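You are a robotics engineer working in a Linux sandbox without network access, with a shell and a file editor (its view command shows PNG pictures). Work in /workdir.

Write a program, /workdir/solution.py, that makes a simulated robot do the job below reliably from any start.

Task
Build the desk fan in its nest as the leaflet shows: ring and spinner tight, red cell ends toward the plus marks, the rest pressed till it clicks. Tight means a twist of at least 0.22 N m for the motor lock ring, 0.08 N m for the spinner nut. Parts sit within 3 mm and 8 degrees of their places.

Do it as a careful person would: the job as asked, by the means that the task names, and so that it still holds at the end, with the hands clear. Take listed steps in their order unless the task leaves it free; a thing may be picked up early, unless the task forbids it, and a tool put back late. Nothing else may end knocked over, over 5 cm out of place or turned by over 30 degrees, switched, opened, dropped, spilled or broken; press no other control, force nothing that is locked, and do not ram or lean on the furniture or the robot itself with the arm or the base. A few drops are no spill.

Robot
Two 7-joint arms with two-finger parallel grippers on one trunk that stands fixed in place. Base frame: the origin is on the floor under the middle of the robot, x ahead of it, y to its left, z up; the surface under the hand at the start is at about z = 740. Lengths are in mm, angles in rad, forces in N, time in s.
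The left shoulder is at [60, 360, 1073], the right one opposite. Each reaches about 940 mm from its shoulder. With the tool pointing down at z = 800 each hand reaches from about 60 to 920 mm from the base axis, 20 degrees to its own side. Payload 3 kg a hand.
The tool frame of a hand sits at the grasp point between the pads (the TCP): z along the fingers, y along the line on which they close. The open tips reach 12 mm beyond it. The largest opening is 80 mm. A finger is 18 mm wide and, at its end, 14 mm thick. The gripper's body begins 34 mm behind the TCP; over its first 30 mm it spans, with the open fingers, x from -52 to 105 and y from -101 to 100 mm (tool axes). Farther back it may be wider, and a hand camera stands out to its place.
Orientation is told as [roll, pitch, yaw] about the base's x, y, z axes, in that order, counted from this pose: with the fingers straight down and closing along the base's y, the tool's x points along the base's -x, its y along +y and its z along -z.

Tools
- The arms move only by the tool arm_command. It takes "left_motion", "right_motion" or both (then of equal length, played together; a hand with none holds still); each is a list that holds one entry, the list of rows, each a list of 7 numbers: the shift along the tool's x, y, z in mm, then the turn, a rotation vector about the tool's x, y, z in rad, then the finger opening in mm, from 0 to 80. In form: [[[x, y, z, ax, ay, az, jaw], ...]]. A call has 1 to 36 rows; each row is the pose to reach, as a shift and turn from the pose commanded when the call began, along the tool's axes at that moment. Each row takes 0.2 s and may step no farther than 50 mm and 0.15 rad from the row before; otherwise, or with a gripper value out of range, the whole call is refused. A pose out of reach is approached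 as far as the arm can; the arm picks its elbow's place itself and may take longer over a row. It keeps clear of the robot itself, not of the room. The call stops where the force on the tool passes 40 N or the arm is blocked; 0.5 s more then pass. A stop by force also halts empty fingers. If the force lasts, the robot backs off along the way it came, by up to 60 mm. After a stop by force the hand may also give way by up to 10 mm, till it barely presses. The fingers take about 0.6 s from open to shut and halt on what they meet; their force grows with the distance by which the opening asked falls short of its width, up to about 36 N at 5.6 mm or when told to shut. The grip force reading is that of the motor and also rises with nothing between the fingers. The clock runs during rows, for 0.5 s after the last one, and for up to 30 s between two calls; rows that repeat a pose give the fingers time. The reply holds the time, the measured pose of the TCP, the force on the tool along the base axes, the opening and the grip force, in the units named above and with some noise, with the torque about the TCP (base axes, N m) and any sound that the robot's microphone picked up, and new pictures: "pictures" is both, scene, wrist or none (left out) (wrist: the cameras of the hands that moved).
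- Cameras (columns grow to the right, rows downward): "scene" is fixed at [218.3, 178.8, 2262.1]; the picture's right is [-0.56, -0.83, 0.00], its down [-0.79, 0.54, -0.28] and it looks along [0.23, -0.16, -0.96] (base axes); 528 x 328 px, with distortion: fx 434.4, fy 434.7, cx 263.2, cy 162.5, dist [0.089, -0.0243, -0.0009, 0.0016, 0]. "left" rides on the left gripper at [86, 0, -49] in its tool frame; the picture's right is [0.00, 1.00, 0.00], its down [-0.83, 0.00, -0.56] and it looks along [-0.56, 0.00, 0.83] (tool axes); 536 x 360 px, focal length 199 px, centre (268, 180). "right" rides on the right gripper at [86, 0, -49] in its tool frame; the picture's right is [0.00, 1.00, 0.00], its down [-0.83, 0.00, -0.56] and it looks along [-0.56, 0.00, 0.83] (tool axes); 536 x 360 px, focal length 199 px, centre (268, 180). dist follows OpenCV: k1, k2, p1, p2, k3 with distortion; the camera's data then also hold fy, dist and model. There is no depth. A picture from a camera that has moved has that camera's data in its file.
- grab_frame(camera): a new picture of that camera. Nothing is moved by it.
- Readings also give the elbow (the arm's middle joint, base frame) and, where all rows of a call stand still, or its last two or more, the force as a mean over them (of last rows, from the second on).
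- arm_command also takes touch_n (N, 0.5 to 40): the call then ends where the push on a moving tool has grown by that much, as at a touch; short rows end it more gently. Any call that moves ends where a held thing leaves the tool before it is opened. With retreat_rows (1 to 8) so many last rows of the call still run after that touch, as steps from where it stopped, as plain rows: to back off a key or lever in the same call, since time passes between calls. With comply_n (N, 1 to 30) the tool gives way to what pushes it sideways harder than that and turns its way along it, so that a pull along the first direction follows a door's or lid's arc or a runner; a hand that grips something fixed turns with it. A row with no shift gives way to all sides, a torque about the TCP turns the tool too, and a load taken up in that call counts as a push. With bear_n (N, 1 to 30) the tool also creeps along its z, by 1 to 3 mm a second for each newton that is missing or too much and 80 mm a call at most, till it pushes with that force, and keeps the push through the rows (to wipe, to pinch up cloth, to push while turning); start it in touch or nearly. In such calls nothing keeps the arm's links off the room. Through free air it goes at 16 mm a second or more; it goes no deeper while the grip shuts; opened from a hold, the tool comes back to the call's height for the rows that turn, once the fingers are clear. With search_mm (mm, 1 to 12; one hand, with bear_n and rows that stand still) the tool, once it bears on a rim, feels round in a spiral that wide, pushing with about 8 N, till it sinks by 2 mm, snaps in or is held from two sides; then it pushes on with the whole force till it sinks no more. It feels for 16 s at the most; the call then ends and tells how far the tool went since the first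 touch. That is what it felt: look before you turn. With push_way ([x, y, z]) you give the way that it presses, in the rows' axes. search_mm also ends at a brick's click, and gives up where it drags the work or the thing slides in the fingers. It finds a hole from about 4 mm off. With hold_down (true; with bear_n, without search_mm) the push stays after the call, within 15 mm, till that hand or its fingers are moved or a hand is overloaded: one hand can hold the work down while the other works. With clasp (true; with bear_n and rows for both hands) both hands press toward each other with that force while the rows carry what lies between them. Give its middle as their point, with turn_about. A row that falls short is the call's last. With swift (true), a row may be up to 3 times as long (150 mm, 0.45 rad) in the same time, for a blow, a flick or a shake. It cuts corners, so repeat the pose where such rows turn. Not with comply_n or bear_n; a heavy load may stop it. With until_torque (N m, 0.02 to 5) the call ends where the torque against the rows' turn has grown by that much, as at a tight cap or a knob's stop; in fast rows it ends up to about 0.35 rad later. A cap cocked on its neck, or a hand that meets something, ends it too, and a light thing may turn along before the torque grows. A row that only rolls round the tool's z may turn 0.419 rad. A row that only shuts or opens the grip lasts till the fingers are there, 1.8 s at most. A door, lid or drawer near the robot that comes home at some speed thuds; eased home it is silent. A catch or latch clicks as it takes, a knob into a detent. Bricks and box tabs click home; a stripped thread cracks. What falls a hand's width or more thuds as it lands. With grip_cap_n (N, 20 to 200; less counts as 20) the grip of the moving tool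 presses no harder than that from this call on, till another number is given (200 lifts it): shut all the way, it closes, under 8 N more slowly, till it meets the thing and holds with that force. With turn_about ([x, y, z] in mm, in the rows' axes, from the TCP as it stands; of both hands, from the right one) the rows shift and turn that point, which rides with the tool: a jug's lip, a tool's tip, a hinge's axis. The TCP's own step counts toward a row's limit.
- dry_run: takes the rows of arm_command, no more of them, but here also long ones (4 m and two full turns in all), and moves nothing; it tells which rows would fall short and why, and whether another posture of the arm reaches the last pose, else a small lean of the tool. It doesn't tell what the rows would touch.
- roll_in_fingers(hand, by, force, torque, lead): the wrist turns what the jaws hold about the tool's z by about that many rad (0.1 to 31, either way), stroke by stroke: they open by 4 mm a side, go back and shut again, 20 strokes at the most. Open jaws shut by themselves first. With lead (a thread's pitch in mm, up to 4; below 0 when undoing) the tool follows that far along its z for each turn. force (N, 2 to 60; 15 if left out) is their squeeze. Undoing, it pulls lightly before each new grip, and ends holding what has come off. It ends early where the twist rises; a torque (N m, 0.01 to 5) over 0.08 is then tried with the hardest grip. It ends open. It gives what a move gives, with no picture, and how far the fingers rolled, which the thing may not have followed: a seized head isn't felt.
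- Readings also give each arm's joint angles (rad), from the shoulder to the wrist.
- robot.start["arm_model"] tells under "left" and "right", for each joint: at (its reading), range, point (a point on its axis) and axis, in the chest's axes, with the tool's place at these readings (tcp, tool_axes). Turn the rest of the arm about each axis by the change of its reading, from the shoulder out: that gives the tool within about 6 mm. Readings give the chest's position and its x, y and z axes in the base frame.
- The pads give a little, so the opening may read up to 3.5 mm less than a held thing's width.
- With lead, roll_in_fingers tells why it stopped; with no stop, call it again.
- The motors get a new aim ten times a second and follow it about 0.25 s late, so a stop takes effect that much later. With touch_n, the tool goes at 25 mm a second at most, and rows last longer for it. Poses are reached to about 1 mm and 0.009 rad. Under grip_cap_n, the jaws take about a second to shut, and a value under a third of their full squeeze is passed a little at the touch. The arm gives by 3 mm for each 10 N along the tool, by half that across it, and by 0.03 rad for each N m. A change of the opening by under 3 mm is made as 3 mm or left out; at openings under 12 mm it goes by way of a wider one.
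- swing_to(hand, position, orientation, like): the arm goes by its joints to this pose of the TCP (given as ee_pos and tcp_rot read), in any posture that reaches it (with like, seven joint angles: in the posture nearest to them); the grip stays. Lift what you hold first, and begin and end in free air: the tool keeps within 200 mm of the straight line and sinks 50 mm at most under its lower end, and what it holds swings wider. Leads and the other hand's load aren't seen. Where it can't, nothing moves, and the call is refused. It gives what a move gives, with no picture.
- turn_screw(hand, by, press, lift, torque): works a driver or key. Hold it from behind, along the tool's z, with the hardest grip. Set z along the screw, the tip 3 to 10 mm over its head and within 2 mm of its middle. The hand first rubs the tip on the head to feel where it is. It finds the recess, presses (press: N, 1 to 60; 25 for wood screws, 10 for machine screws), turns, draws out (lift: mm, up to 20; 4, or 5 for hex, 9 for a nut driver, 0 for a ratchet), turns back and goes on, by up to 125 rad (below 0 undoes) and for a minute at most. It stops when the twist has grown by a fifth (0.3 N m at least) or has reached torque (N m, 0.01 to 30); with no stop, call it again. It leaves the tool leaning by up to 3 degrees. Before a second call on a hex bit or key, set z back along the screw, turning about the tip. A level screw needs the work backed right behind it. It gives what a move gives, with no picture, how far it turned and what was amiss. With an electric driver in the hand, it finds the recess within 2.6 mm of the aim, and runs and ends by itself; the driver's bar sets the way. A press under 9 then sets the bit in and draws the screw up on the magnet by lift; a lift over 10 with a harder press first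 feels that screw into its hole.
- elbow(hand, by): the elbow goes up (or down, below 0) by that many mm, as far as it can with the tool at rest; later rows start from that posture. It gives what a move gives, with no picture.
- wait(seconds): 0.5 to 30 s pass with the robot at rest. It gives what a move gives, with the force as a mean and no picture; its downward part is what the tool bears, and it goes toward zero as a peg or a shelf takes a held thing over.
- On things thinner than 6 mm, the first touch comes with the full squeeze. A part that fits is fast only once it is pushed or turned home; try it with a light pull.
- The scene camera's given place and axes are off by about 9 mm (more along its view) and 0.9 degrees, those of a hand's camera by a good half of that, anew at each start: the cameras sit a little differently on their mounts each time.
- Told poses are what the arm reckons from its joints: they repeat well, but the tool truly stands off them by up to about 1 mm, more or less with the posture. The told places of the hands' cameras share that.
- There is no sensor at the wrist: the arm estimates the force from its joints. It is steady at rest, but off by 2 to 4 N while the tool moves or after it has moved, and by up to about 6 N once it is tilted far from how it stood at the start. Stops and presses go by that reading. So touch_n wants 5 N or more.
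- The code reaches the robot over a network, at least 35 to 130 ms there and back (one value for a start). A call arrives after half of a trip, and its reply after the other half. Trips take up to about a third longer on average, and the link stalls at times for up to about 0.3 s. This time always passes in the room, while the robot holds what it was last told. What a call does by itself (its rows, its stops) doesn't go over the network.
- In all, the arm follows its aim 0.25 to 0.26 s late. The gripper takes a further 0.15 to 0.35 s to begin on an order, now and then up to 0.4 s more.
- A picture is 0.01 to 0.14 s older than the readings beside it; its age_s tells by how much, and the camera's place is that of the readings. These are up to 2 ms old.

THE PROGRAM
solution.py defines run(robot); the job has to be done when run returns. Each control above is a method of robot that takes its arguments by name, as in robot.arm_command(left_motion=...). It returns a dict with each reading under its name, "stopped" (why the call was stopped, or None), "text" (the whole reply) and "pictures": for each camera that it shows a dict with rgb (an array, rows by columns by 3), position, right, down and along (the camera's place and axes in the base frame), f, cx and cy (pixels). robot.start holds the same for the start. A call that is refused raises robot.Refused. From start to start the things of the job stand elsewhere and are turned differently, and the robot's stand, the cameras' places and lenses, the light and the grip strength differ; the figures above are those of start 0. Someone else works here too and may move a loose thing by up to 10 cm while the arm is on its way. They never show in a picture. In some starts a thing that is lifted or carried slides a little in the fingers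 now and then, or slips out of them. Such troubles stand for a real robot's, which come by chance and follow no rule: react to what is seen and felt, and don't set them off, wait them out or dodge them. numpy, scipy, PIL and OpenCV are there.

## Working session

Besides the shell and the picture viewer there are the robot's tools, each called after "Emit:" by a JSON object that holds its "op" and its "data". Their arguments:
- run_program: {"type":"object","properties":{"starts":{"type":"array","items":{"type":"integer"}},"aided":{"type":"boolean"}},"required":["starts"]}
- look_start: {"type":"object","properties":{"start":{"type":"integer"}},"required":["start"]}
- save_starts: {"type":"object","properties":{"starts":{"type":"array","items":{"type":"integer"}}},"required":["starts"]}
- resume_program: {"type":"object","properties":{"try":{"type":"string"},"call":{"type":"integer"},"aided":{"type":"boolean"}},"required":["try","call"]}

Start 0 reads:
clock: 0.0
left_ee_pos: [478.3, 82.1, 997.3]
left_tcp_rot: [0.0, 0.0, 0.0]
left_ft_force: [0.0, 0.0, 0.0]
left_torque: [0.0, 0.0, 0.0]
left_grip_width: 80.0
left_grasp_force: 0.1
left_joint angles: [0.494, -0.042, 0.093, 2.323, 0.005, 0.86, 0.583]
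left_elbow: [117.0, 321.0, 1392.0]
right_ee_pos: [558.4, -390.0, 1083.5]
right_tcp_rot: [0.002, 0.005, 0.0]
right_ft_force: [0.0, 0.0, 0.0]
right_torque: [0.0, 0.0, 0.0]
right_grip_width: 80.0
right_grasp_force: 0.1
right_joint angles: [-0.072, -0.15, 0.01, 2.208, 0.003, 1.089, -0.063]
right_elbow: [94.0, -361.9, 1398.1]
chest position: [0.1, -0.0, 1073.0]
chest axes: [[1.0, -0.0002, 0.0], [0.0002, 1.0, 0.0], [0.0, 0.0, 1.0]]
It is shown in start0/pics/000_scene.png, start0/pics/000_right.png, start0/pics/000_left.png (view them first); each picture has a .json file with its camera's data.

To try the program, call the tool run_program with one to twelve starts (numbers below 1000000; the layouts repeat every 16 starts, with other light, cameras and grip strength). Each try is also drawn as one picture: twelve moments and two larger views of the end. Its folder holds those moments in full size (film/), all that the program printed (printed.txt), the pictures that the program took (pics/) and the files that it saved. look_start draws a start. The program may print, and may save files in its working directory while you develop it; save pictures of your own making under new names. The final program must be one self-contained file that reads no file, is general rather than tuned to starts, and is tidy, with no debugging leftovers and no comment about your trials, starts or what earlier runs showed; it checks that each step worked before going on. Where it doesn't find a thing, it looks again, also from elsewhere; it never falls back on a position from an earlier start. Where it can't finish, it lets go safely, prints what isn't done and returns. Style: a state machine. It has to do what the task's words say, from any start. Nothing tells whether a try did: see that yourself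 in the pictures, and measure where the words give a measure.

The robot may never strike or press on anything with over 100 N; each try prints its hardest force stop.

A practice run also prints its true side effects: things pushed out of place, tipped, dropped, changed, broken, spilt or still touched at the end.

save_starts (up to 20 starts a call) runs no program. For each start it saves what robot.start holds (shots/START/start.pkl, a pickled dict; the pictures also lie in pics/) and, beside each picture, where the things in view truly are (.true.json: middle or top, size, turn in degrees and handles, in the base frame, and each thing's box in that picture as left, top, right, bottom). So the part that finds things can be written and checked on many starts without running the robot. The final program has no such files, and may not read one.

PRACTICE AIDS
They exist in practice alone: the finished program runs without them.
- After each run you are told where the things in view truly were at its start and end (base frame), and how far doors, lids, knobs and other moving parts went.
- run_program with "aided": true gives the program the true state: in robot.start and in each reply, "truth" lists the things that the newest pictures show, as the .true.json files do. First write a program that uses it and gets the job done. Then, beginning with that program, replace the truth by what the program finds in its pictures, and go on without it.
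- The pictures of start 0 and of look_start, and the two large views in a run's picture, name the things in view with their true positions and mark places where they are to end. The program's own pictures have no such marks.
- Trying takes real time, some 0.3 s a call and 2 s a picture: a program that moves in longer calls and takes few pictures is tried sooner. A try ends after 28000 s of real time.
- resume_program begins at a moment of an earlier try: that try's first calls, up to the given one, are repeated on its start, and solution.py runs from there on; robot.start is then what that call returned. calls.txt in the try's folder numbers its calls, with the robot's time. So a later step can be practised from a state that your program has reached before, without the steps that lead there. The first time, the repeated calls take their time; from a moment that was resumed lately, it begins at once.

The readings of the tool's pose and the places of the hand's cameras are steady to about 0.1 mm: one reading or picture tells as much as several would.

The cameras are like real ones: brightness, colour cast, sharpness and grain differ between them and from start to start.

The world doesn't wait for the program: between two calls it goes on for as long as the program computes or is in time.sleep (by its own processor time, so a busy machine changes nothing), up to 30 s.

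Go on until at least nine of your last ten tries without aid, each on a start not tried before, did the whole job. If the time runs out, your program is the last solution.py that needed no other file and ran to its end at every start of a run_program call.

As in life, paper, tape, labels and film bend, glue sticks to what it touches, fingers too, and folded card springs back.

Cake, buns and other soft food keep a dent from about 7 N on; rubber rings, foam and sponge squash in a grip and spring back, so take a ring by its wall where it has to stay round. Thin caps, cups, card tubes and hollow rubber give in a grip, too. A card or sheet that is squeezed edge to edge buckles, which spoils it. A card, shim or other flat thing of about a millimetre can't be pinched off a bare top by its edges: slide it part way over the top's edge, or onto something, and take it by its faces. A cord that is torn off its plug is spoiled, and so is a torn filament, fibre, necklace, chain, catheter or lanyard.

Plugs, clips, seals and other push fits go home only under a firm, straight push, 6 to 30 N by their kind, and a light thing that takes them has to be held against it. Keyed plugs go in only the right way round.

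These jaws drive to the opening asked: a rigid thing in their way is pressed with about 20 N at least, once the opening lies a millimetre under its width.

```bash
cd /workdir; ls -laR . | head -50; cat start0/pics/*.json; nproc; free -g; python3 -c "import cv2, scipy, numpy; print(cv2.__version__, scipy.__version__, numpy.__version__)"
```

```text
.:
total 16
drwxr-xr-x  4 agent agent 4096 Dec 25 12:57 .
drwxr-xr-x 22 root  root  4096 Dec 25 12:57 ..
drwxr-xr-x  2 agent agent 4096 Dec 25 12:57 pics
drwxr-xr-x  3 agent agent 4096 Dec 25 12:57 start0

./pics:
total 8
drwxr-xr-x 2 agent agent 4096 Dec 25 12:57 .
drwxr-xr-x 4 agent agent 4096 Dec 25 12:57 ..

./start0:
total 12
drwxr-xr-x 3 agent agent 4096 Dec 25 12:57 .
drwxr-xr-x 4 agent agent 4096 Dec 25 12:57 ..
drwxr-xr-x 2 agent agent 4096 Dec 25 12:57 pics

./start0/pics:
total 864
drwxr-xr-x 2 agent agent   4096 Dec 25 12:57 .
drwxr-xr-x 3 agent agent   4096 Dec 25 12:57 ..
-rw-r--r-- 1 agent agent    193 Jan  1  1970 000_left.json
-rw-r--r-- 1 agent agent 323596 Jan  1  1970 000_left.png
-rw-r--r-- 1 agent agent    192 Jan  1  1970 000_right.json
-rw-r--r-- 1 agent agent 264676 Jan  1  1970 000_right.png
-rw-r--r-- 1 agent agent    274 Jan  1  1970 000_scene.json
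-rw-r--r-- 1 agent agent 268696 Jan  1  1970 000_scene.png
{"position": [391.9, 82.2, 1046.2], "right": [-0.0027, 1.0, -0.0004], "down": [0.8275, 0.0024, 0.5615], "along": [0.5615, 0.0012, -0.8275], "f": 199.3, "cx": 268.0, "cy": 180.0, "age_s": 0.026}{"position": [472.2, -389.1, 1131.9], "right": [-0.0016, 1.0, 0.002], "down": [0.8301, 0.0002, 0.5576], "along": [0.5576, 0.0026, -0.8301], "f": 199.3, "cx": 268.0, "cy": 180.0, "age_s": 0.05}{"position": [218.3, 178.8, 2262.1], "right": [-0.5648, -0.8252, 0.0], "down": [-0.792, 0.5421, -0.2808], "along": [0.2318, -0.1586, -0.9598], "f": 434.4, "cx": 263.2, "cy": 162.5, "fy": 434.7, "dist": [0.089, -0.0243, -0.0009, 0.0016, 0], "model": "radial", "age_s": 0.059}2
               total        used        free      shared  buff/cache   available
Mem:               3           0           3           0           0           3
Swap:              0           0           0
4.12.0 1.16.1 2.3.5
```

View /workdir/start0/pics/000_scene.png

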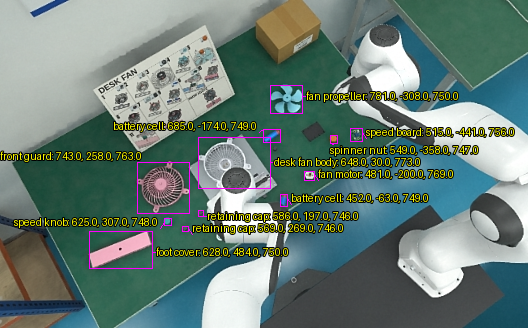

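View /workdir/start0/pics/000_right.png

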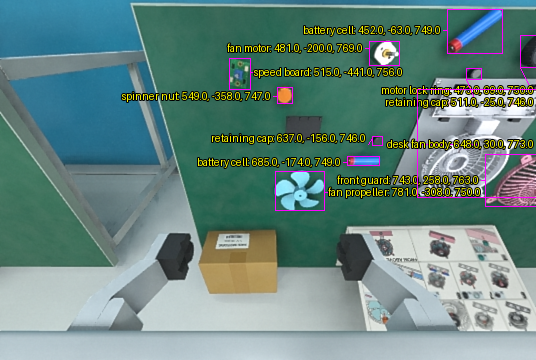

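View /workdir/start0/pics/000_left.png

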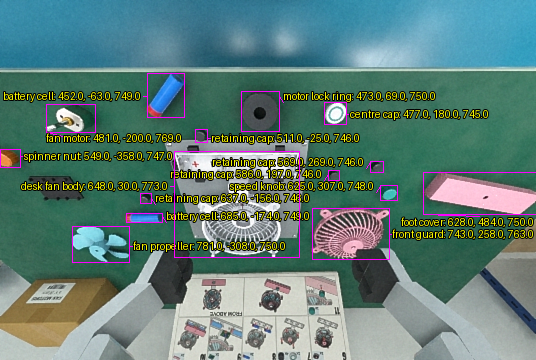

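Emit:
{"op": "save_starts", "data": {"starts": [0,1,2,3,4,5,6,7,8,9,10,11,12,13,14,15]}}

```text
shots/0: start.pkl, pics/000_scene.true.json, pics/000_right.true.json, pics/000_left.true.json
shots/1: start.pkl, pics/000_scene.true.json, pics/000_right.true.json, pics/000_left.true.json
shots/2: start.pkl, pics/000_scene.true.json, pics/000_right.true.json, pics/000_left.true.json
shots/3: start.pkl, pics/000_scene.true.json, pics/000_right.true.json, pics/000_left.true.json
shots/4: start.pkl, pics/000_scene.true.json, pics/000_right.true.json, pics/000_left.true.json
shots/5: start.pkl, pics/000_scene.true.json, pics/000_right.true.json, pics/000_left.true.json
shots/6: start.pkl, pics/000_scene.true.json, pics/000_right.true.json, pics/000_left.true.json
shots/7: start.pkl, pics/000_scene.true.json, pics/000_right.true.json, pics/000_left.true.json
shots/8: start.pkl, pics/000_scene.true.json, pics/000_right.true.json, pics/000_left.true.json
shots/9: start.pkl, pics/000_scene.true.json, pics/000_right.true.json, pics/000_left.true.json
shots/10: start.pkl, pics/000_scene.true.json, pics/000_right.true.json, pics/000_left.true.json
shots/11: start.pkl, pics/000_scene.true.json, pics/000_right.true.json, pics/000_left.true.json
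shots/12: start.pkl, pics/000_scene.true.json, pics/000_right.true.json, pics/000_left.true.json
shots/13: start.pkl, pics/000_scene.true.json, pics/000_right.true.json, pics/000_left.true.json
shots/14: start.pkl, pics/000_scene.true.json, pics/000_right.true.json, pics/000_left.true.json
shots/15: start.pkl, pics/000_scene.true.json, pics/000_right.true.json, pics/000_left.true.json
```

Emit:
{"op": "look_start", "data": {"start": 1}}

```text
clock: 0.0
left_ee_pos: [494.7, 351.3, 992.1]
left_tcp_rot: [0.0, 0.0, -0.002]
left_ft_force: [0.0, 0.0, 0.0]
left_torque: [0.0, 0.0, 0.0]
left_grip_width: 80.0
left_grasp_force: 0.0
left_joint angles: [0.024, -0.229, -0.003, 2.546, -0.002, 0.822, 0.021]
left_elbow: [69.0, 359.9, 1398.8]
right_ee_pos: [555.4, -9.4, 1084.1]
right_tcp_rot: [0.0, 0.002, 0.0]
right_ft_force: [0.0, 0.0, 0.0]
right_torque: [0.0, 0.0, 0.0]
right_grip_width: 80.0
right_grasp_force: 0.0
right_joint angles: [0.538, 0.169, 0.084, 1.817, -0.016, 1.157, 0.627]
right_elbow: [172.2, -284.9, 1371.0]
chest position: [-0.0, -0.0, 1073.1]
chest axes: [[1.0, -0.0002, 0.0], [0.0002, 1.0, 0.0], [0.0, 0.0, 1.0]]
pictures: runs/002_start1/pics/000_scene.png, runs/002_start1/pics/000_right.png, runs/002_start1/pics/000_left.png
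```

```bash
cd /workdir; ls -R shots/0 runs; cat shots/0/pics/000_scene.true.json; echo; cat shots/0/pics/000_left.true.json; python3 -c "
import pickle
s=pickle.load(open('shots/0/start.pkl','rb'))
for k,v in s.items():
    if k=='pictures':
        for c,p in v.items(): print(c,{a:(b.shape if a=='rgb' else b) for a,b in p.items()})
    else: print(k,':',v)
"
```

```text
runs:
002_start1

runs/002_start1:
pics

runs/002_start1/pics:
000_left.json
000_left.png
000_right.json
000_right.png
000_scene.json
000_scene.png

shots/0:
pics
start.pkl

shots/0/pics:
000_left.json
000_left.png
000_left.true.json
000_right.json
000_right.png
000_right.true.json
000_scene.json
000_scene.png
000_scene.true.json
{"time_s": 0.0, "things": [{"name": "fan motor", "centre": [481.0, -200.0, 769.0], "size": [28.0, 34.0, 58.0], "yaw": -37.0, "tilt": 0, "foot_top_z": [740.0, 798.0], "box": [304, 171, 314, 180]}, {"name": "fan propeller", "centre": [781.0, -308.0, 750.0], "size": [118.0, 122.0, 21.0], "yaw": -28.0, "tilt": 0, "foot_top_z": [740.0, 761.0], "box": [270, 85, 302, 113]}, {"name": "front guard", "centre": [743.0, 258.0, 763.0], "size": [148.0, 148.0, 46.0], "yaw": -1.0, "tilt": 0, "foot_top_z": [740.0, 786.0], "box": [137, 162, 189, 213]}, {"name": "speed board", "centre": [515.0, -441.0, 756.0], "size": [42.0, 32.0, 32.0], "yaw": -13.0, "tilt": 0, "foot_top_z": [740.0, 772.0], "box": [350, 128, 362, 141]}, {"name": "motor lock ring", "centre": [473.0, 69.0, 750.0], "size": [53.0, 53.0, 20.0], "yaw": 131.0, "tilt": 0, "foot_top_z": [740.0, 760.0]}, {"name": "spinner nut", "centre": [549.0, -358.0, 747.0], "size": [26.0, 26.0, 14.0], "yaw": 152.0, "tilt": 0, "foot_top_z": [740.0, 754.0], "box": [330, 135, 337, 143]}, {"name": "centre cap", "centre": [477.0, 180.0, 745.0], "size": [30.0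, 30.0, 10.0], "yaw": -65.0, "tilt": 0, "foot_top_z": [740.0, 749.0]}, {"name": "retaining cap", "centre": [511.0, -25.0, 746.0], "size": [16.0, 16.0, 13.0], "yaw": -92.0, "tilt": 0, "foot_top_z": [740.0, 753.0]}, {"name": "retaining cap", "centre": [586.0, 197.0, 746.0], "size": [16.0, 16.0, 13.0], "yaw": 98.0, "tilt": 0, "foot_top_z": [740.0, 753.0], "box": [198, 210, 203, 216]}, {"name": "retaining cap", "centre": [637.0, -156.0, 746.0], "size": [16.0, 16.0, 13.0], "yaw": -41.0, "tilt": 0, "foot_top_z": [740.0, 753.0]}, {"name": "retaining cap", "centre": [569.0, 269.0, 746.0], "size": [16.0, 16.0, 13.0], "yaw": -85.0, "tilt": 0, "foot_top_z": [740.0, 753.0], "box": [182, 226, 188, 231]}, {"name": "battery cell", "centre": [685.0, -174.0, 749.0], "size": [65.0, 18.0, 18.0], "yaw": -89.0, "tilt": 0, "foot_top_z": [740.0, 758.0], "box": [263, 129, 280, 142]}, {"name": "battery cell", "centre": [452.0, -63.0, 749.0], "size": [65.0, 18.0, 18.0], "yaw": -47.0, "tilt": 0, "foot_top_z": [740.0, 758.0], "box": [280, 194, 287, 206]}, {"name": "foot cover", "centre": [628.0, 484.0, 750.0], "size": [200.0, 48.0, 20.0], "yaw": -102.0, "tilt": 0, "foot_top_z": [740.0, 760.0], "box": [89, 231, 152, 268]}, {"name": "speed knob", "centre": [625.0, 307.0, 748.0], "size": [24.0, 24.0, 15.0], "yaw": -134.0, "tilt": 0, "foot_top_z": [740.0, 755.0], "box": [164, 218, 171, 225]}, {"name": "desk fan body", "centre": [648.0, 30.0, 773.0], "size": [200.0, 222.0, 53.0], "yaw": -90.0, "tilt": 0, "foot_top_z": [746.0, 799.0], "box": [198, 137, 270, 188]}]}
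{"time_s": 0.0, "things": [{"name": "fan motor", "centre": [481.0, -200.0, 769.0], "size": [28.0, 34.0, 58.0], "yaw": -37.0, "tilt": 0, "foot_top_z": [740.0, 798.0], "box": [46, 104, 95, 132]}, {"name": "fan propeller", "centre": [781.0, -308.0, 750.0], "size": [118.0, 122.0, 21.0], "yaw": -28.0, "tilt": 0, "foot_top_z": [740.0, 761.0], "box": [72, 226, 129, 262]}, {"name": "front guard", "centre": [743.0, 258.0, 763.0], "size": [148.0, 148.0, 46.0], "yaw": -1.0, "tilt": 0, "foot_top_z": [740.0, 786.0], "box": [312, 208, 389, 259]}, {"name": "speed board", "centre": [515.0, -441.0, 756.0], "size": [42.0, 32.0, 32.0], "yaw": -13.0, "tilt": 0, "foot_top_z": [740.0, 772.0]}, {"name": "motor lock ring", "centre": [473.0, 69.0, 750.0], "size": [53.0, 53.0, 20.0], "yaw": 131.0, "tilt": 0, "foot_top_z": [740.0, 760.0], "box": [241, 91, 279, 131]}, {"name": "spinner nut", "centre": [549.0, -358.0, 747.0], "size": [26.0, 26.0, 14.0], "yaw": 152.0, "tilt": 0, "foot_top_z": [740.0, 754.0], "box": [0, 149, 20, 167]}, {"name": "centre cap", "centre": [477.0, 180.0, 745.0], "size": [30.0, 30.0, 10.0], "yaw": -65.0, "tilt": 0, "foot_top_z": [740.0, 749.0], "box": [324, 102, 346, 124]}, {"name": "retaining cap", "centre": [511.0, -25.0, 746.0], "size": [16.0, 16.0, 13.0], "yaw": -92.0, "tilt": 0, "foot_top_z": [740.0, 753.0], "box": [195, 129, 207, 142]}, {"name": "retaining cap", "centre": [586.0, 197.0, 746.0], "size": [16.0, 16.0, 13.0], "yaw": 98.0, "tilt": 0, "foot_top_z": [740.0, 753.0], "box": [328, 170, 339, 180]}, {"name": "retaining cap", "centre": [637.0, -156.0, 746.0], "size": [16.0, 16.0, 13.0], "yaw": -41.0, "tilt": 0, "foot_top_z": [740.0, 753.0], "box": [140, 193, 151, 203]}, {"name": "retaining cap", "centre": [569.0, 269.0, 746.0], "size": [16.0, 16.0, 13.0], "yaw": -85.0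, "tilt": 0, "foot_top_z": [740.0, 753.0], "box": [370, 161, 383, 172]}, {"name": "battery cell", "centre": [685.0, -174.0, 749.0], "size": [65.0, 18.0, 18.0], "yaw": -89.0, "tilt": 0, "foot_top_z": [740.0, 758.0], "box": [126, 213, 162, 222]}, {"name": "battery cell", "centre": [452.0, -63.0, 749.0], "size": [65.0, 18.0, 18.0], "yaw": -47.0, "tilt": 0, "foot_top_z": [740.0, 758.0], "box": [147, 73, 184, 117]}, {"name": "foot cover", "centre": [628.0, 484.0, 750.0], "size": [200.0, 48.0, 20.0], "yaw": -102.0, "tilt": 0, "foot_top_z": [740.0, 760.0], "box": [423, 172, 536, 214]}, {"name": "speed knob", "centre": [625.0, 307.0, 748.0], "size": [24.0, 24.0, 15.0], "yaw": -134.0, "tilt": 0, "foot_top_z": [740.0, 755.0], "box": [380, 185, 397, 200]}, {"name": "desk fan body", "centre": [648.0, 30.0, 773.0], "size": [200.0, 222.0, 53.0], "yaw": -90.0, "tilt": 0, "foot_top_z": [746.0, 799.0], "box": [174, 151, 299, 257]}]}stopped : None
text : clock: 0.0
left_ee_pos: [478.3, 82.1, 997.3]
left_tcp_rot: [0.0, 0.0, 0.0]
left_ft_force: [0.0, 0.0, 0.0]
left_torque: [0.0, 0.0, 0.0]
left_grip_width: 80.0
left_grasp_force: 0.1
left_joint angles: [0.494, -0.042, 0.093, 2.323, 0.005, 0.86, 0.583]
left_elbow: [117.0, 321.0, 1392.0]
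right_ee_pos: [558.4, -390.0, 1083.5]
right_tcp_rot: [0.002, 0.005, 0.0]
right_ft_force: [0.0, 0.0, 0.0]
right_torque: [0.0, 0.0, 0.0]
right_grip_width: 80.0
right_grasp_force: 0.1
right_joint angles: [-0.072, -0.15, 0.01, 2.208, 0.003, 1.089, -0.063]
right_elbow: [94.0, -361.9, 1398.1]
chest position: [0.1, -0.0, 1073.0]
chest axes: [[1.0, -0.0002, 0.0], [0.0002, 1.0, 0.0], [0.0, 0.0, 1.0]]
clock : 0.0
left_ee_pos : [478.3, 82.1, 997.3]
left_tcp_rot : [0.0, 0.0, 0.0]
left_ft_force : [0.0, 0.0, 0.0]
left_torque : [0.0, 0.0, 0.0]
left_grip_width : 80.0
left_grasp_force : 0.1
left_joint angles : [0.494, -0.042, 0.093, 2.323, 0.005, 0.86, 0.583]
left_elbow : [117.0, 321.0, 1392.0]
right_ee_pos : [558.4, -390.0, 1083.5]
right_tcp_rot : [0.002, 0.005, 0.0]
right_ft_force : [0.0, 0.0, 0.0]
right_torque : [0.0, 0.0, 0.0]
right_grip_width : 80.0
right_grasp_force : 0.1
right_joint angles : [-0.072, -0.15, 0.01, 2.208, 0.003, 1.089, -0.063]
right_elbow : [94.0, -361.9, 1398.1]
chest position : [0.1, -0.0, 1073.0]
chest axes : [[1.0, -0.0002, 0.0], [0.0002, 1.0, 0.0], [0.0, 0.0, 1.0]]
scene {'position': array([ 218.3,  178.8, 2262.1]), 'right': array([-0.5648, -0.8252,  0.    ]), 'down': array([-0.792 ,  0.5421, -0.2808]), 'along': array([ 0.2318, -0.1586, -0.9598]), 'f': 434.4, 'cx': 263.2, 'cy': 162.5, 'fy': 434.7, 'dist': array([ 0.089 , -0.0243, -0.0009,  0.0016,  0.    ]), 'model': 'radial', 'age_s': 0.059, 'rgb': (328, 528, 3)}
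right {'position': array([ 472.2, -389.1, 1131.9]), 'right': array([-0.0016,  1.    ,  0.002 ]), 'down': array([8.301e-01, 2.000e-04, 5.576e-01]), 'along': array([ 0.5576,  0.0026, -0.8301]), 'f': 199.3, 'cx': 268.0, 'cy': 180.0, 'age_s': 0.05, 'rgb': (360, 536, 3)}
left {'position': array([ 391.9,   82.2, 1046.2]), 'right': array([-2.7e-03,  1.0e+00, -4.0e-04]), 'down': array([0.8275, 0.0024, 0.5615]), 'along': array([ 0.5615,  0.0012, -0.8275]), 'f': 199.3, 'cx': 268.0, 'cy': 180.0, 'age_s': 0.026, 'rgb': (360, 536, 3)}
arm_model : {'left': {'at': [0.4934, -0.04189, 0.09268, 2.32286, 0.00506, 0.86027, 0.58311], 'range': [[-2.86234, 2.86234], [-1.72788, 1.72788], [-2.86234, 2.86234], [0.10472, 3.03687], [-2.86234, 2.86234], [-0.57596, 3.12414], [-3.64774, 2.07694]], 'point': [[60.0, 360.0, 0.0], [60.0, 360.0, 0.0], [48.3, 366.3, 315.7], [117.0, 320.7, 319.2], [404.8, 130.6, 131.3], [404.8, 130.6, 131.3], [478.3, 82.1, 24.3]], 'axis': [[0.0, 0.0, -1.0], [0.4736, 0.8807, 0.0], [0.0369, -0.0199, -0.9991], [0.553, 0.8332, 0.0039], [-0.6331, 0.4171, 0.6521], [0.5502, 0.835, 0.0], [-0.0002, 0.0001, 1.0]], 'slides': [False, False, False, False, False, False, False], 'tcp': [478.3, 82.1, -75.7], 'tool_axes': [[-1.0, -0.0004, -0.0002], [-0.0004, 1.0, -0.0001], [0.0002, -0.0001, -1.0]]}, 'right': {'at': [-0.07103, -0.14992, 0.0103, 2.20802, 0.00367, 1.08821, -0.06231], 'range': [[-2.86234, 2.86234], [-1.72788, 1.72788], [-2.86234, 2.86234], [0.10472, 3.03687], [-2.86234, 2.86234], [-0.57596, 3.12414], [-3.64774, 2.07694]], 'point': [[60.0, -360.0, 0.0], [60.0, -360.0, 0.0], [12.9, -356.6, 312.5], [94.3, -361.6, 324.8], [471.6, -384.8, 217.9], [471.6, -384.8, 217.9], [558.9, -390.1, 110.5]], 'axis': [[0.0, 0.0, 1.0], [0.071, 0.9975, 0.0], [-0.149, 0.0106, 0.9888], [0.0609, 0.9981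, -0.0015], [0.8819, -0.0545, -0.4682], [0.0626, 0.998, 0.0017], [-0.0046, 0.002, -1.0]], 'slides': [False, False, False, False, False, False, False], 'tcp': [558.4, -389.8, 10.5], 'tool_axes': [[-1.0, 0.0003, 0.0046], [0.0003, 1.0, 0.002], [-0.0046, 0.002, -1.0]]}}
```

View /workdir/runs/002_start1/pics/000_scene.png

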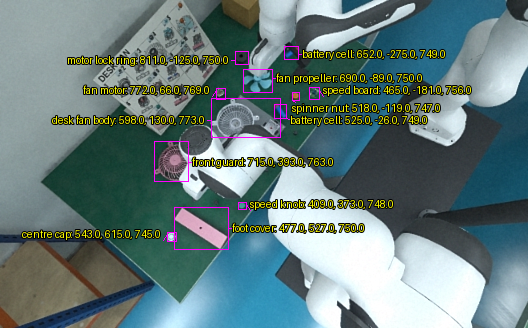

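```bash
cd /workdir; mkdir -p tmp; cat > tmp/lay.py <<'E'
import json,pickle,glob
import numpy as np
for s in range(16):
    T={}
    for c in ['scene','left','right']:
        for t in json.load(open(f'shots/{s}/pics/000_{c}.true.json'))['things']:
            T[(t['name'],tuple(t['centre']))]=t
    st=pickle.load(open(f'shots/{s}/start.pkl','rb'))
    print('---',s,st['left_ee_pos'],st['right_ee_pos'],st['left_tcp_rot'],st['pictures']['scene']['position'],st['pictures']['scene']['f'],st['pictures']['left']['f'], st['pictures']['left']['rgb'].shape, st['chest position'])
    print('  '+'; '.join(f"{k[0]} {int(k[1][0])},{int(k[1][1])},{int(k[1][2])} y{int(t['yaw'])}"+(f" t{t['tilt']}" if t['tilt'] else '') for k,t in sorted(T.items())))
E
python3 tmp/lay.py
python3 -c "
import cv2
for c in ['scene','left','right']:
    im=cv2.imread(f'shots/0/pics/000_{c}.png'); cv2.imwrite(f'tmp/{c}.png',cv2.resize(im,None,fx=3,fy=3,interpolation=cv2.INTER_CUBIC))
"
```

```text
--- 0 [478.3, 82.1, 997.3] [558.4, -390.0, 1083.5] [0.0, 0.0, 0.0] [ 218.3  178.8 2262.1] 434.4 199.3 (360, 536, 3) [0.1, -0.0, 1073.0]
  battery cell 452,-63,749 y-47; battery cell 685,-174,749 y-89; centre cap 477,180,745 y-65; desk fan body 648,30,773 y-90; fan motor 481,-200,769 y-37; fan propeller 781,-308,750 y-28; foot cover 628,484,750 y-102; front guard 743,258,763 y-1; motor lock ring 473,69,750 y131; retaining cap 511,-25,746 y-92; retaining cap 569,269,746 y-85; retaining cap 586,197,746 y98; retaining cap 637,-156,746 y-41; speed board 515,-441,756 y-13; speed knob 625,307,748 y-134; spinner nut 549,-358,747 y152
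--- 1 [494.7, 351.3, 992.1] [555.4, -9.4, 1084.1] [0.0, 0.0, -0.002] [ 265.6  414.1 1806.7] 280.4 199.3 (360, 536, 3) [-0.0, -0.0, 1073.1]
  battery cell 525,-26,749 y-19; battery cell 652,-275,749 y-104; centre cap 543,615,745 y-66; desk fan body 598,130,773 y-90; fan motor 772,66,769 y-24; fan propeller 690,-89,750 y-167; foot cover 477,527,750 y-174; front guard 715,393,763 y18; motor lock ring 811,-125,750 y-109; retaining cap 421,13,746 y161; retaining cap 421,207,746 y-1; retaining cap 495,424,746 y-135; retaining cap 568,463,746 y109; speed board 465,-181,756 y-74; speed knob 409,373,748 y116; spinner nut 518,-119,747 y-62
--- 2 [596.0, 169.4, 992.1] [588.7, -304.2, 1096.0] [0.0, 0.0, -0.002] [ 309.6  315.4 1870.8] 282.1 199.3 (360, 536, 3) [-0.0, -0.1, 1073.2]
  battery cell 439,-299,749 y-82; battery cell 483,-394,749 y-30; centre cap 418,392,745 y155; desk fan body 598,80,773 y-90; desk fan cell holder 565,-265,745 y-90; fan motor 493,-249,769 y-58; fan propeller 731,-146,750 y-19; foot cover 632,519,750 y-111; front guard 638,311,763 y-83; motor lock ring 498,-128,750 y37; retaining cap 518,231,746 y-104; retaining cap 619,-89,746 y26; retaining cap 748,294,746 y164; speed board 759,-305,756 y-28; speed knob 512,284,748 y-72; spinner nut 420,-102,747 y152
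--- 3 [540.5, 185.2, 1075.0] [560.5, -334.4, 1091.8] [0.0, 0.0, 0.002] [ 205.7  691.2 1576.6] 398.9 199.3 (360, 536, 3) [0.0, 0.0, 1073.0]
  battery cell 522,-132,749 y61; battery cell 604,-290,749 y-92; centre cap 589,182,745 y112; desk fan cell holder 665,-365,745 y-90; fan motor 584,-191,769 y47; fan propeller 853,-239,750 y-10; foot cover 757,446,750 y-73; front guard 781,219,763 y85; motor lock ring 505,-222,750 y90; retaining cap 509,25,746 y-150; retaining cap 513,172,746 y-36; retaining cap 651,209,746 y-37; retaining cap 855,99,746 y172; speed board 892,-356,756 y59; speed knob 544,235,748 y44; spinner nut 734,-416,747 y-26
--- 4 [481.0, 62.4, 1010.7] [498.6, -408.4, 1007.3] [0.0, 0.0, 0.0] [  47.2  778.7 1309.5] 373.8 199.3 (360, 536, 3) [-0.2, -0.1, 1073.1]
  battery cell 426,-464,749 y-115; battery cell 746,-164,749 y-97; centre cap 439,225,745 y-46; desk fan cell holder 515,-365,745 y-90; fan motor 465,-244,769 y104; fan propeller 655,-250,750 y-90; foot cover 505,411,750 y155; front guard 566,212,763 y-82; motor lock ring 592,-461,750 y-83; retaining cap 350,38,746 y111; retaining cap 357,92,746 y72; retaining cap 389,-167,746 y-139; retaining cap 685,326,746 y17; speed board 778,-325,756 y37; speed knob 352,149,748 y42; spinner nut 378,-336,747 y53
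--- 5 [536.9, 324.1, 1077.7] [665.7, -192.6, 1077.3] [0.0, 0.0, 0.0] [ 240.1  811.9 1437.5] 376.4 199.3 (360, 536, 3) [0.1, -0.0, 1073.0]
  battery cell 545,-201,749 y-72; battery cell 745,-396,749 y112; centre cap 683,542,745 y8; desk fan cell holder 665,-265,745 y-90; fan motor 515,29,769 y-4; fan propeller 801,-154,750 y125; foot cover 687,446,750 y3; front guard 836,306,763 y-85; motor lock ring 673,-139,750 y-178; retaining cap 507,235,746 y8; retaining cap 542,370,746 y46; retaining cap 604,390,746 y151; retaining cap 639,229,746 y-26; speed board 820,-291,756 y60; speed knob 681,327,748 y-133; spinner nut 544,-278,747 y86
--- 6 [600.8, 257.7, 1037.0] [471.5, -205.3, 1016.6] [0.0, 0.0, 0.0] [ 267.2  984.1 1219.9] 352.1 199.3 (360, 536, 3) [0.0, 0.1, 1072.9]
  battery cell 378,-359,749 y25; battery cell 485,-109,749 y-77; centre cap 321,345,745 y-113; desk fan cell holder 465,-215,745 y-90; fan motor 426,-73,769 y150; fan propeller 619,-106,750 y-137; foot cover 460,527,750 y-169; front guard 544,352,763 y-85; motor lock ring 567,-315,750 y135; retaining cap 339,297,746 y-56; retaining cap 342,-7,746 y-40; retaining cap 396,391,746 y142; retaining cap 659,303,746 y166; speed board 367,-146,756 y-132; speed knob 417,290,748 y58; spinner nut 311,-140,747 y-85
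--- 7 [445.6, 406.5, 1000.2] [479.1, -74.9, 1047.8] [0.0, 0.002, 0.002] [ 394.7  -47.6 1890.1] 434.4 199.3 (360, 536, 3) [0.0, -0.0, 1073.0]
  battery cell 504,-67,749 y54; battery cell 829,61,749 y32; centre cap 592,432,745 y73; desk fan cell holder 615,-165,745 y-90; fan motor 462,121,769 y121; fan propeller 702,-30,750 y-75; foot cover 596,593,750 y-71; front guard 785,408,763 y-68; motor lock ring 867,-184,750 y-15; retaining cap 483,204,746 y-133; retaining cap 485,475,746 y79; retaining cap 498,375,746 y96; retaining cap 512,519,746 y-153; speed board 748,-153,756 y-75; speed knob 734,559,748 y-134; spinner nut 730,-227,747 y-99
--- 8 [469.7, 254.0, 1077.7] [595.0, -106.1, 1089.6] [0.0, 0.0, 0.0] [ 124.3  771.7 1458.9] 386.7 199.3 (360, 536, 3) [-0.1, 0.1, 1073.0]
  battery cell 603,-353,749 y-37; battery cell 754,-313,749 y-62; centre cap 421,355,745 y147; desk fan body 598,130,773 y-90; fan motor 429,-135,769 y79; fan propeller 741,-112,750 y-29; foot cover 651,497,750 y-2; front guard 709,360,763 y-92; motor lock ring 434,69,750 y60; retaining cap 406,444,746 y-60; retaining cap 487,474,746 y-13; retaining cap 518,427,746 y-177; retaining cap 554,280,746 y178; speed board 559,-40,756 y-59; speed knob 481,263,748 y29; spinner nut 448,-208,747 y-68
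--- 9 [493.2, 345.5, 1039.8] [657.0, -112.9, 1057.4] [0.0, 0.0, -0.002] [ 187.7  984.1 1143.3] 434.4 199.3 (360, 536, 3) [-0.0, 0.0, 1072.9]
  battery cell 383,-312,749 y172; battery cell 655,13,749 y-101; centre cap 330,214,745 y79; desk fan leaflet 863,17,873 y-91; fan motor 425,284,769 y172; fan propeller 609,-114,750 y-72; foot cover 499,494,750 y169; front guard 614,356,763 y180; motor lock ring 452,-113,750 y51; retaining cap 363,432,746 y-15; retaining cap 412,-20,746 y-159; retaining cap 422,413,746 y-41; retaining cap 473,302,746 y162; speed board 629,-283,756 y70; speed knob 344,328,748 y35; spinner nut 301,-192,747 y172
--- 10 [629.0, 193.9, 1096.3] [538.0, -331.7, 1022.3] [0.0, 0.0, 0.0] [ 245.5  803.3 1555.6] 369.5 199.3 (360, 536, 3) [0.1, 0.1, 1073.1]
  battery cell 420,-310,749 y46; battery cell 787,-350,749 y-60; centre cap 398,185,745 y-4; desk fan cell holder 565,-315,745 y-90; fan motor 418,-44,769 y-61; fan propeller 767,-171,750 y170; foot cover 648,387,750 y9; front guard 692,234,763 y96; motor lock ring 415,69,750 y27; retaining cap 382,7,746 y-119; retaining cap 451,390,746 y-25; retaining cap 495,-193,746 y-51; retaining cap 544,254,746 y17; speed board 472,-132,756 y-3; speed knob 651,495,748 y52; spinner nut 566,-229,747 y154
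--- 11 [532.1, 226.1, 1044.0] [538.3, -165.6, 1003.5] [0.0, 0.001, 0.0] [ 246.4 1022.1 1205.4] 434.4 199.3 (360, 536, 3) [0.1, -0.0, 1073.2]
  battery cell 509,-301,749 y56; battery cell 619,-206,749 y105; centre cap 683,488,745 y-108; desk fan cell holder 615,-315,745 y-90; fan motor 693,-275,769 y-31; fan propeller 862,-260,750 y117; foot cover 531,366,750 y-90; front guard 663,295,763 y-84; motor lock ring 541,-203,750 y149; retaining cap 445,-31,746 y16; retaining cap 467,225,746 y17; retaining cap 517,193,746 y-125; retaining cap 817,80,746 y-135; speed board 705,-140,756 y-93; speed knob 450,86,748 y-135; spinner nut 463,-85,747 y142
--- 12 [405.7, 319.2, 1009.8] [480.7, -64.8, 1041.8] [0.0, 0.0, 0.0] [ 261.4  859.7 1528.3] 334.7 199.3 (360, 536, 3) [-0.1, 0.0, 1072.9]
  battery cell 449,-82,749 y150; battery cell 475,-4,749 y-49; centre cap 467,424,745 y-80; desk fan cell holder 515,-165,745 y-90; fan motor 373,239,769 y147; fan propeller 643,-38,750 y-77; foot cover 632,552,750 y160; front guard 646,389,763 y7; motor lock ring 474,-290,750 y48; retaining cap 360,8,746 y40; retaining cap 361,123,746 y68; retaining cap 453,562,746 y-43; retaining cap 468,615,746 y-166; speed board 375,-157,756 y81; speed knob 458,349,748 y134; spinner nut 411,25,747 y1
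--- 13 [571.1, 191.3, 1016.0] [604.6, -217.1, 1072.4] [0.0, 0.0, 0.0] [ 328.6 -641.1 1527.7] 398.3 199.3 (360, 536, 3) [-0.0, -0.0, 1073.0]
  battery cell 556,-345,749 y-97; battery cell 816,-272,749 y93; centre cap 562,358,745 y-10; desk fan body 698,80,773 y-90; fan motor 527,28,769 y44; fan propeller 755,-139,750 y-79; foot cover 792,501,750 y-150; front guard 807,325,763 y-3; motor lock ring 768,-360,750 y-18; retaining cap 583,228,746 y175; retaining cap 620,-76,746 y178; retaining cap 655,-108,746 y60; retaining cap 677,288,746 y110; speed board 864,-186,756 y-102; speed knob 521,156,748 y-105; spinner nut 587,-174,747 y-104
--- 14 [555.0, 125.6, 997.4] [590.2, -345.4, 994.0] [0.0, 0.0, -0.002] [ 473.3 -865.8 1167.6] 422.5 199.3 (360, 536, 3) [0.1, -0.1, 1073.0]
  battery cell 511,-149,749 y-44; battery cell 801,-341,749 y-62; centre cap 553,203,745 y62; desk fan cell holder 615,-315,745 y-90; fan motor 724,-381,769 y32; fan propeller 847,-213,750 y84; foot cover 596,451,750 y-40; front guard 731,274,763 y-179; motor lock ring 453,-64,750 y118; retaining cap 459,111,746 y40; retaining cap 490,2,746 y-17; retaining cap 547,263,746 y37; retaining cap 836,5,746 y-174; speed board 521,-292,756 y-118; speed knob 492,234,748 y-118; spinner nut 595,-123,747 y159
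--- 15 [484.7, 178.3, 1015.4] [629.4, -187.4, 1064.4] [0.0, 0.0, -0.002] [ 474.8 -723.1 1471. ] 339.3 199.3 (360, 536, 3) [0.0, -0.1, 1073.0]
  battery cell 490,-308,749 y157; battery cell 545,-403,749 y-123; centre cap 560,309,745 y-58; desk fan body 648,30,773 y-90; fan motor 487,119,769 y-81; fan propeller 576,-185,750 y70; foot cover 707,454,750 y-24; front guard 695,255,763 y-87; motor lock ring 781,-292,750 y0; retaining cap 461,235,746 y-61; retaining cap 483,-39,746 y-172; retaining cap 499,255,746 y-167; retaining cap 831,194,746 y-146; speed board 846,-180,756 y118; speed knob 574,181,748 y80; spinner nut 480,-396,747 y20
```

View /workdir/tmp/left.png

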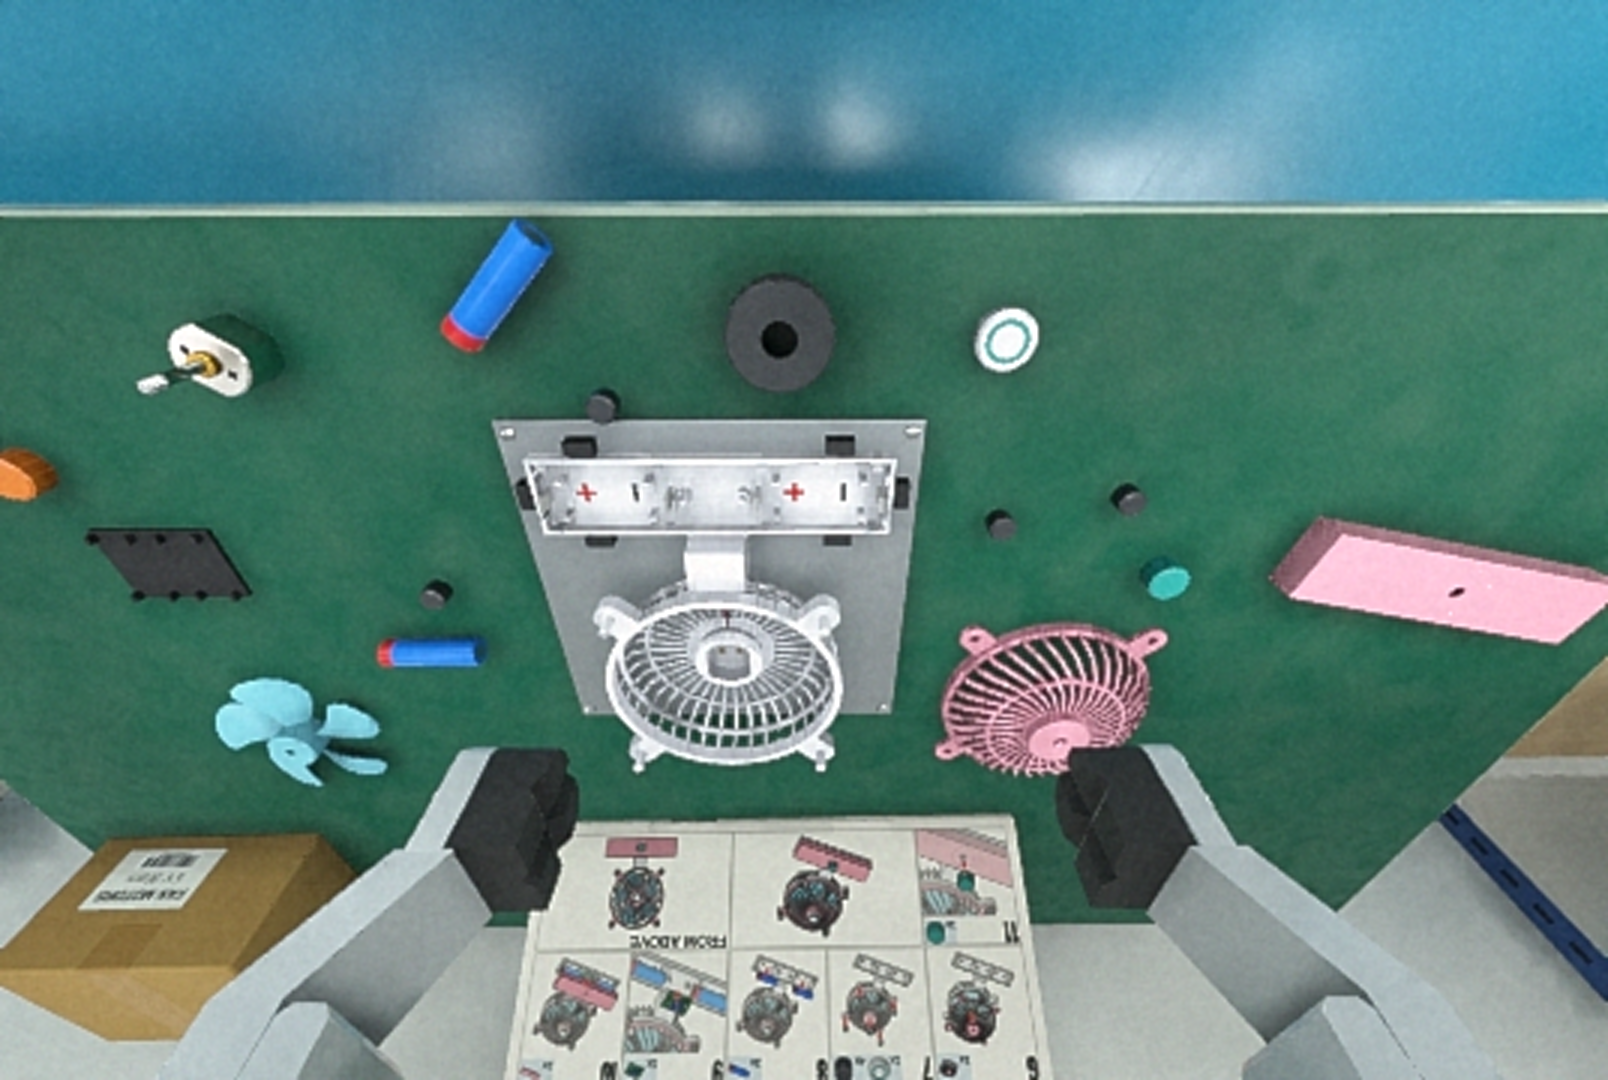

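View /workdir/tmp/scene.png

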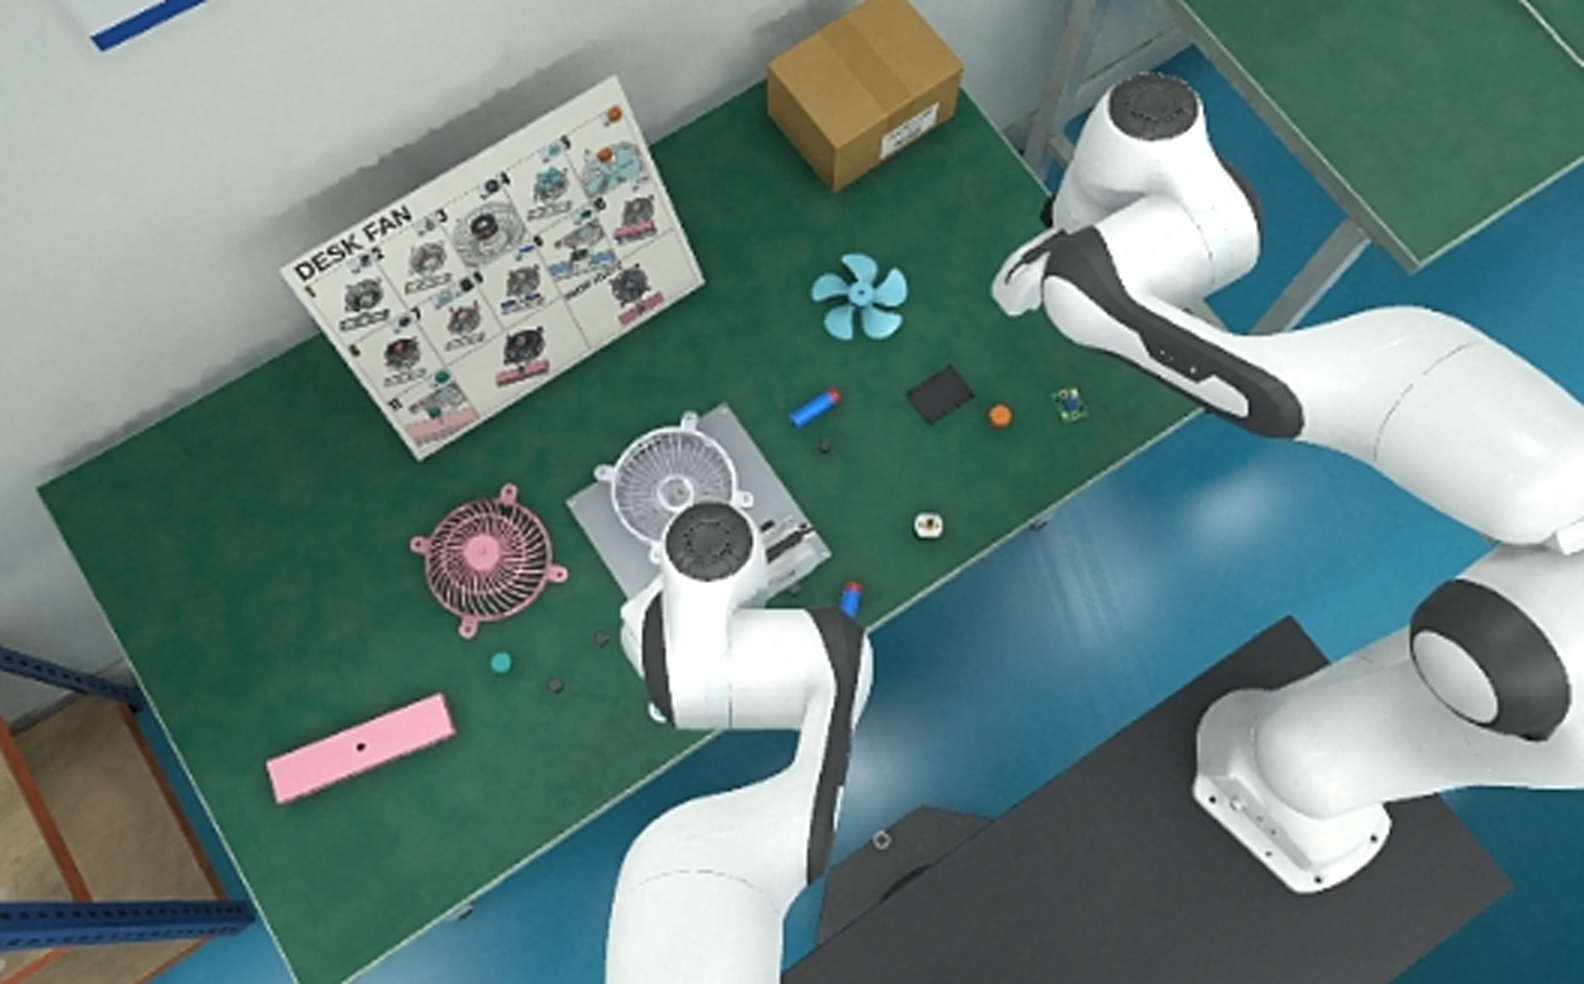

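```bash
cd /workdir; python3 -c "
import cv2,numpy as np
for c in ['scene','left','right']:
    ims=[cv2.resize(cv2.imread(f'shots/{s}/pics/000_{c}.png'),(536,360)) for s in range(16)]
    for i,im in enumerate(ims): cv2.putText(im,str(i),(5,25),0,0.9,(0,255,255),2)
    cv2.imwrite(f'tmp/m_{c}.png',np.vstack([np.hstack(ims[i*4:i*4+4]) for i in range(4)]))
"
```

```text
(no output)
```

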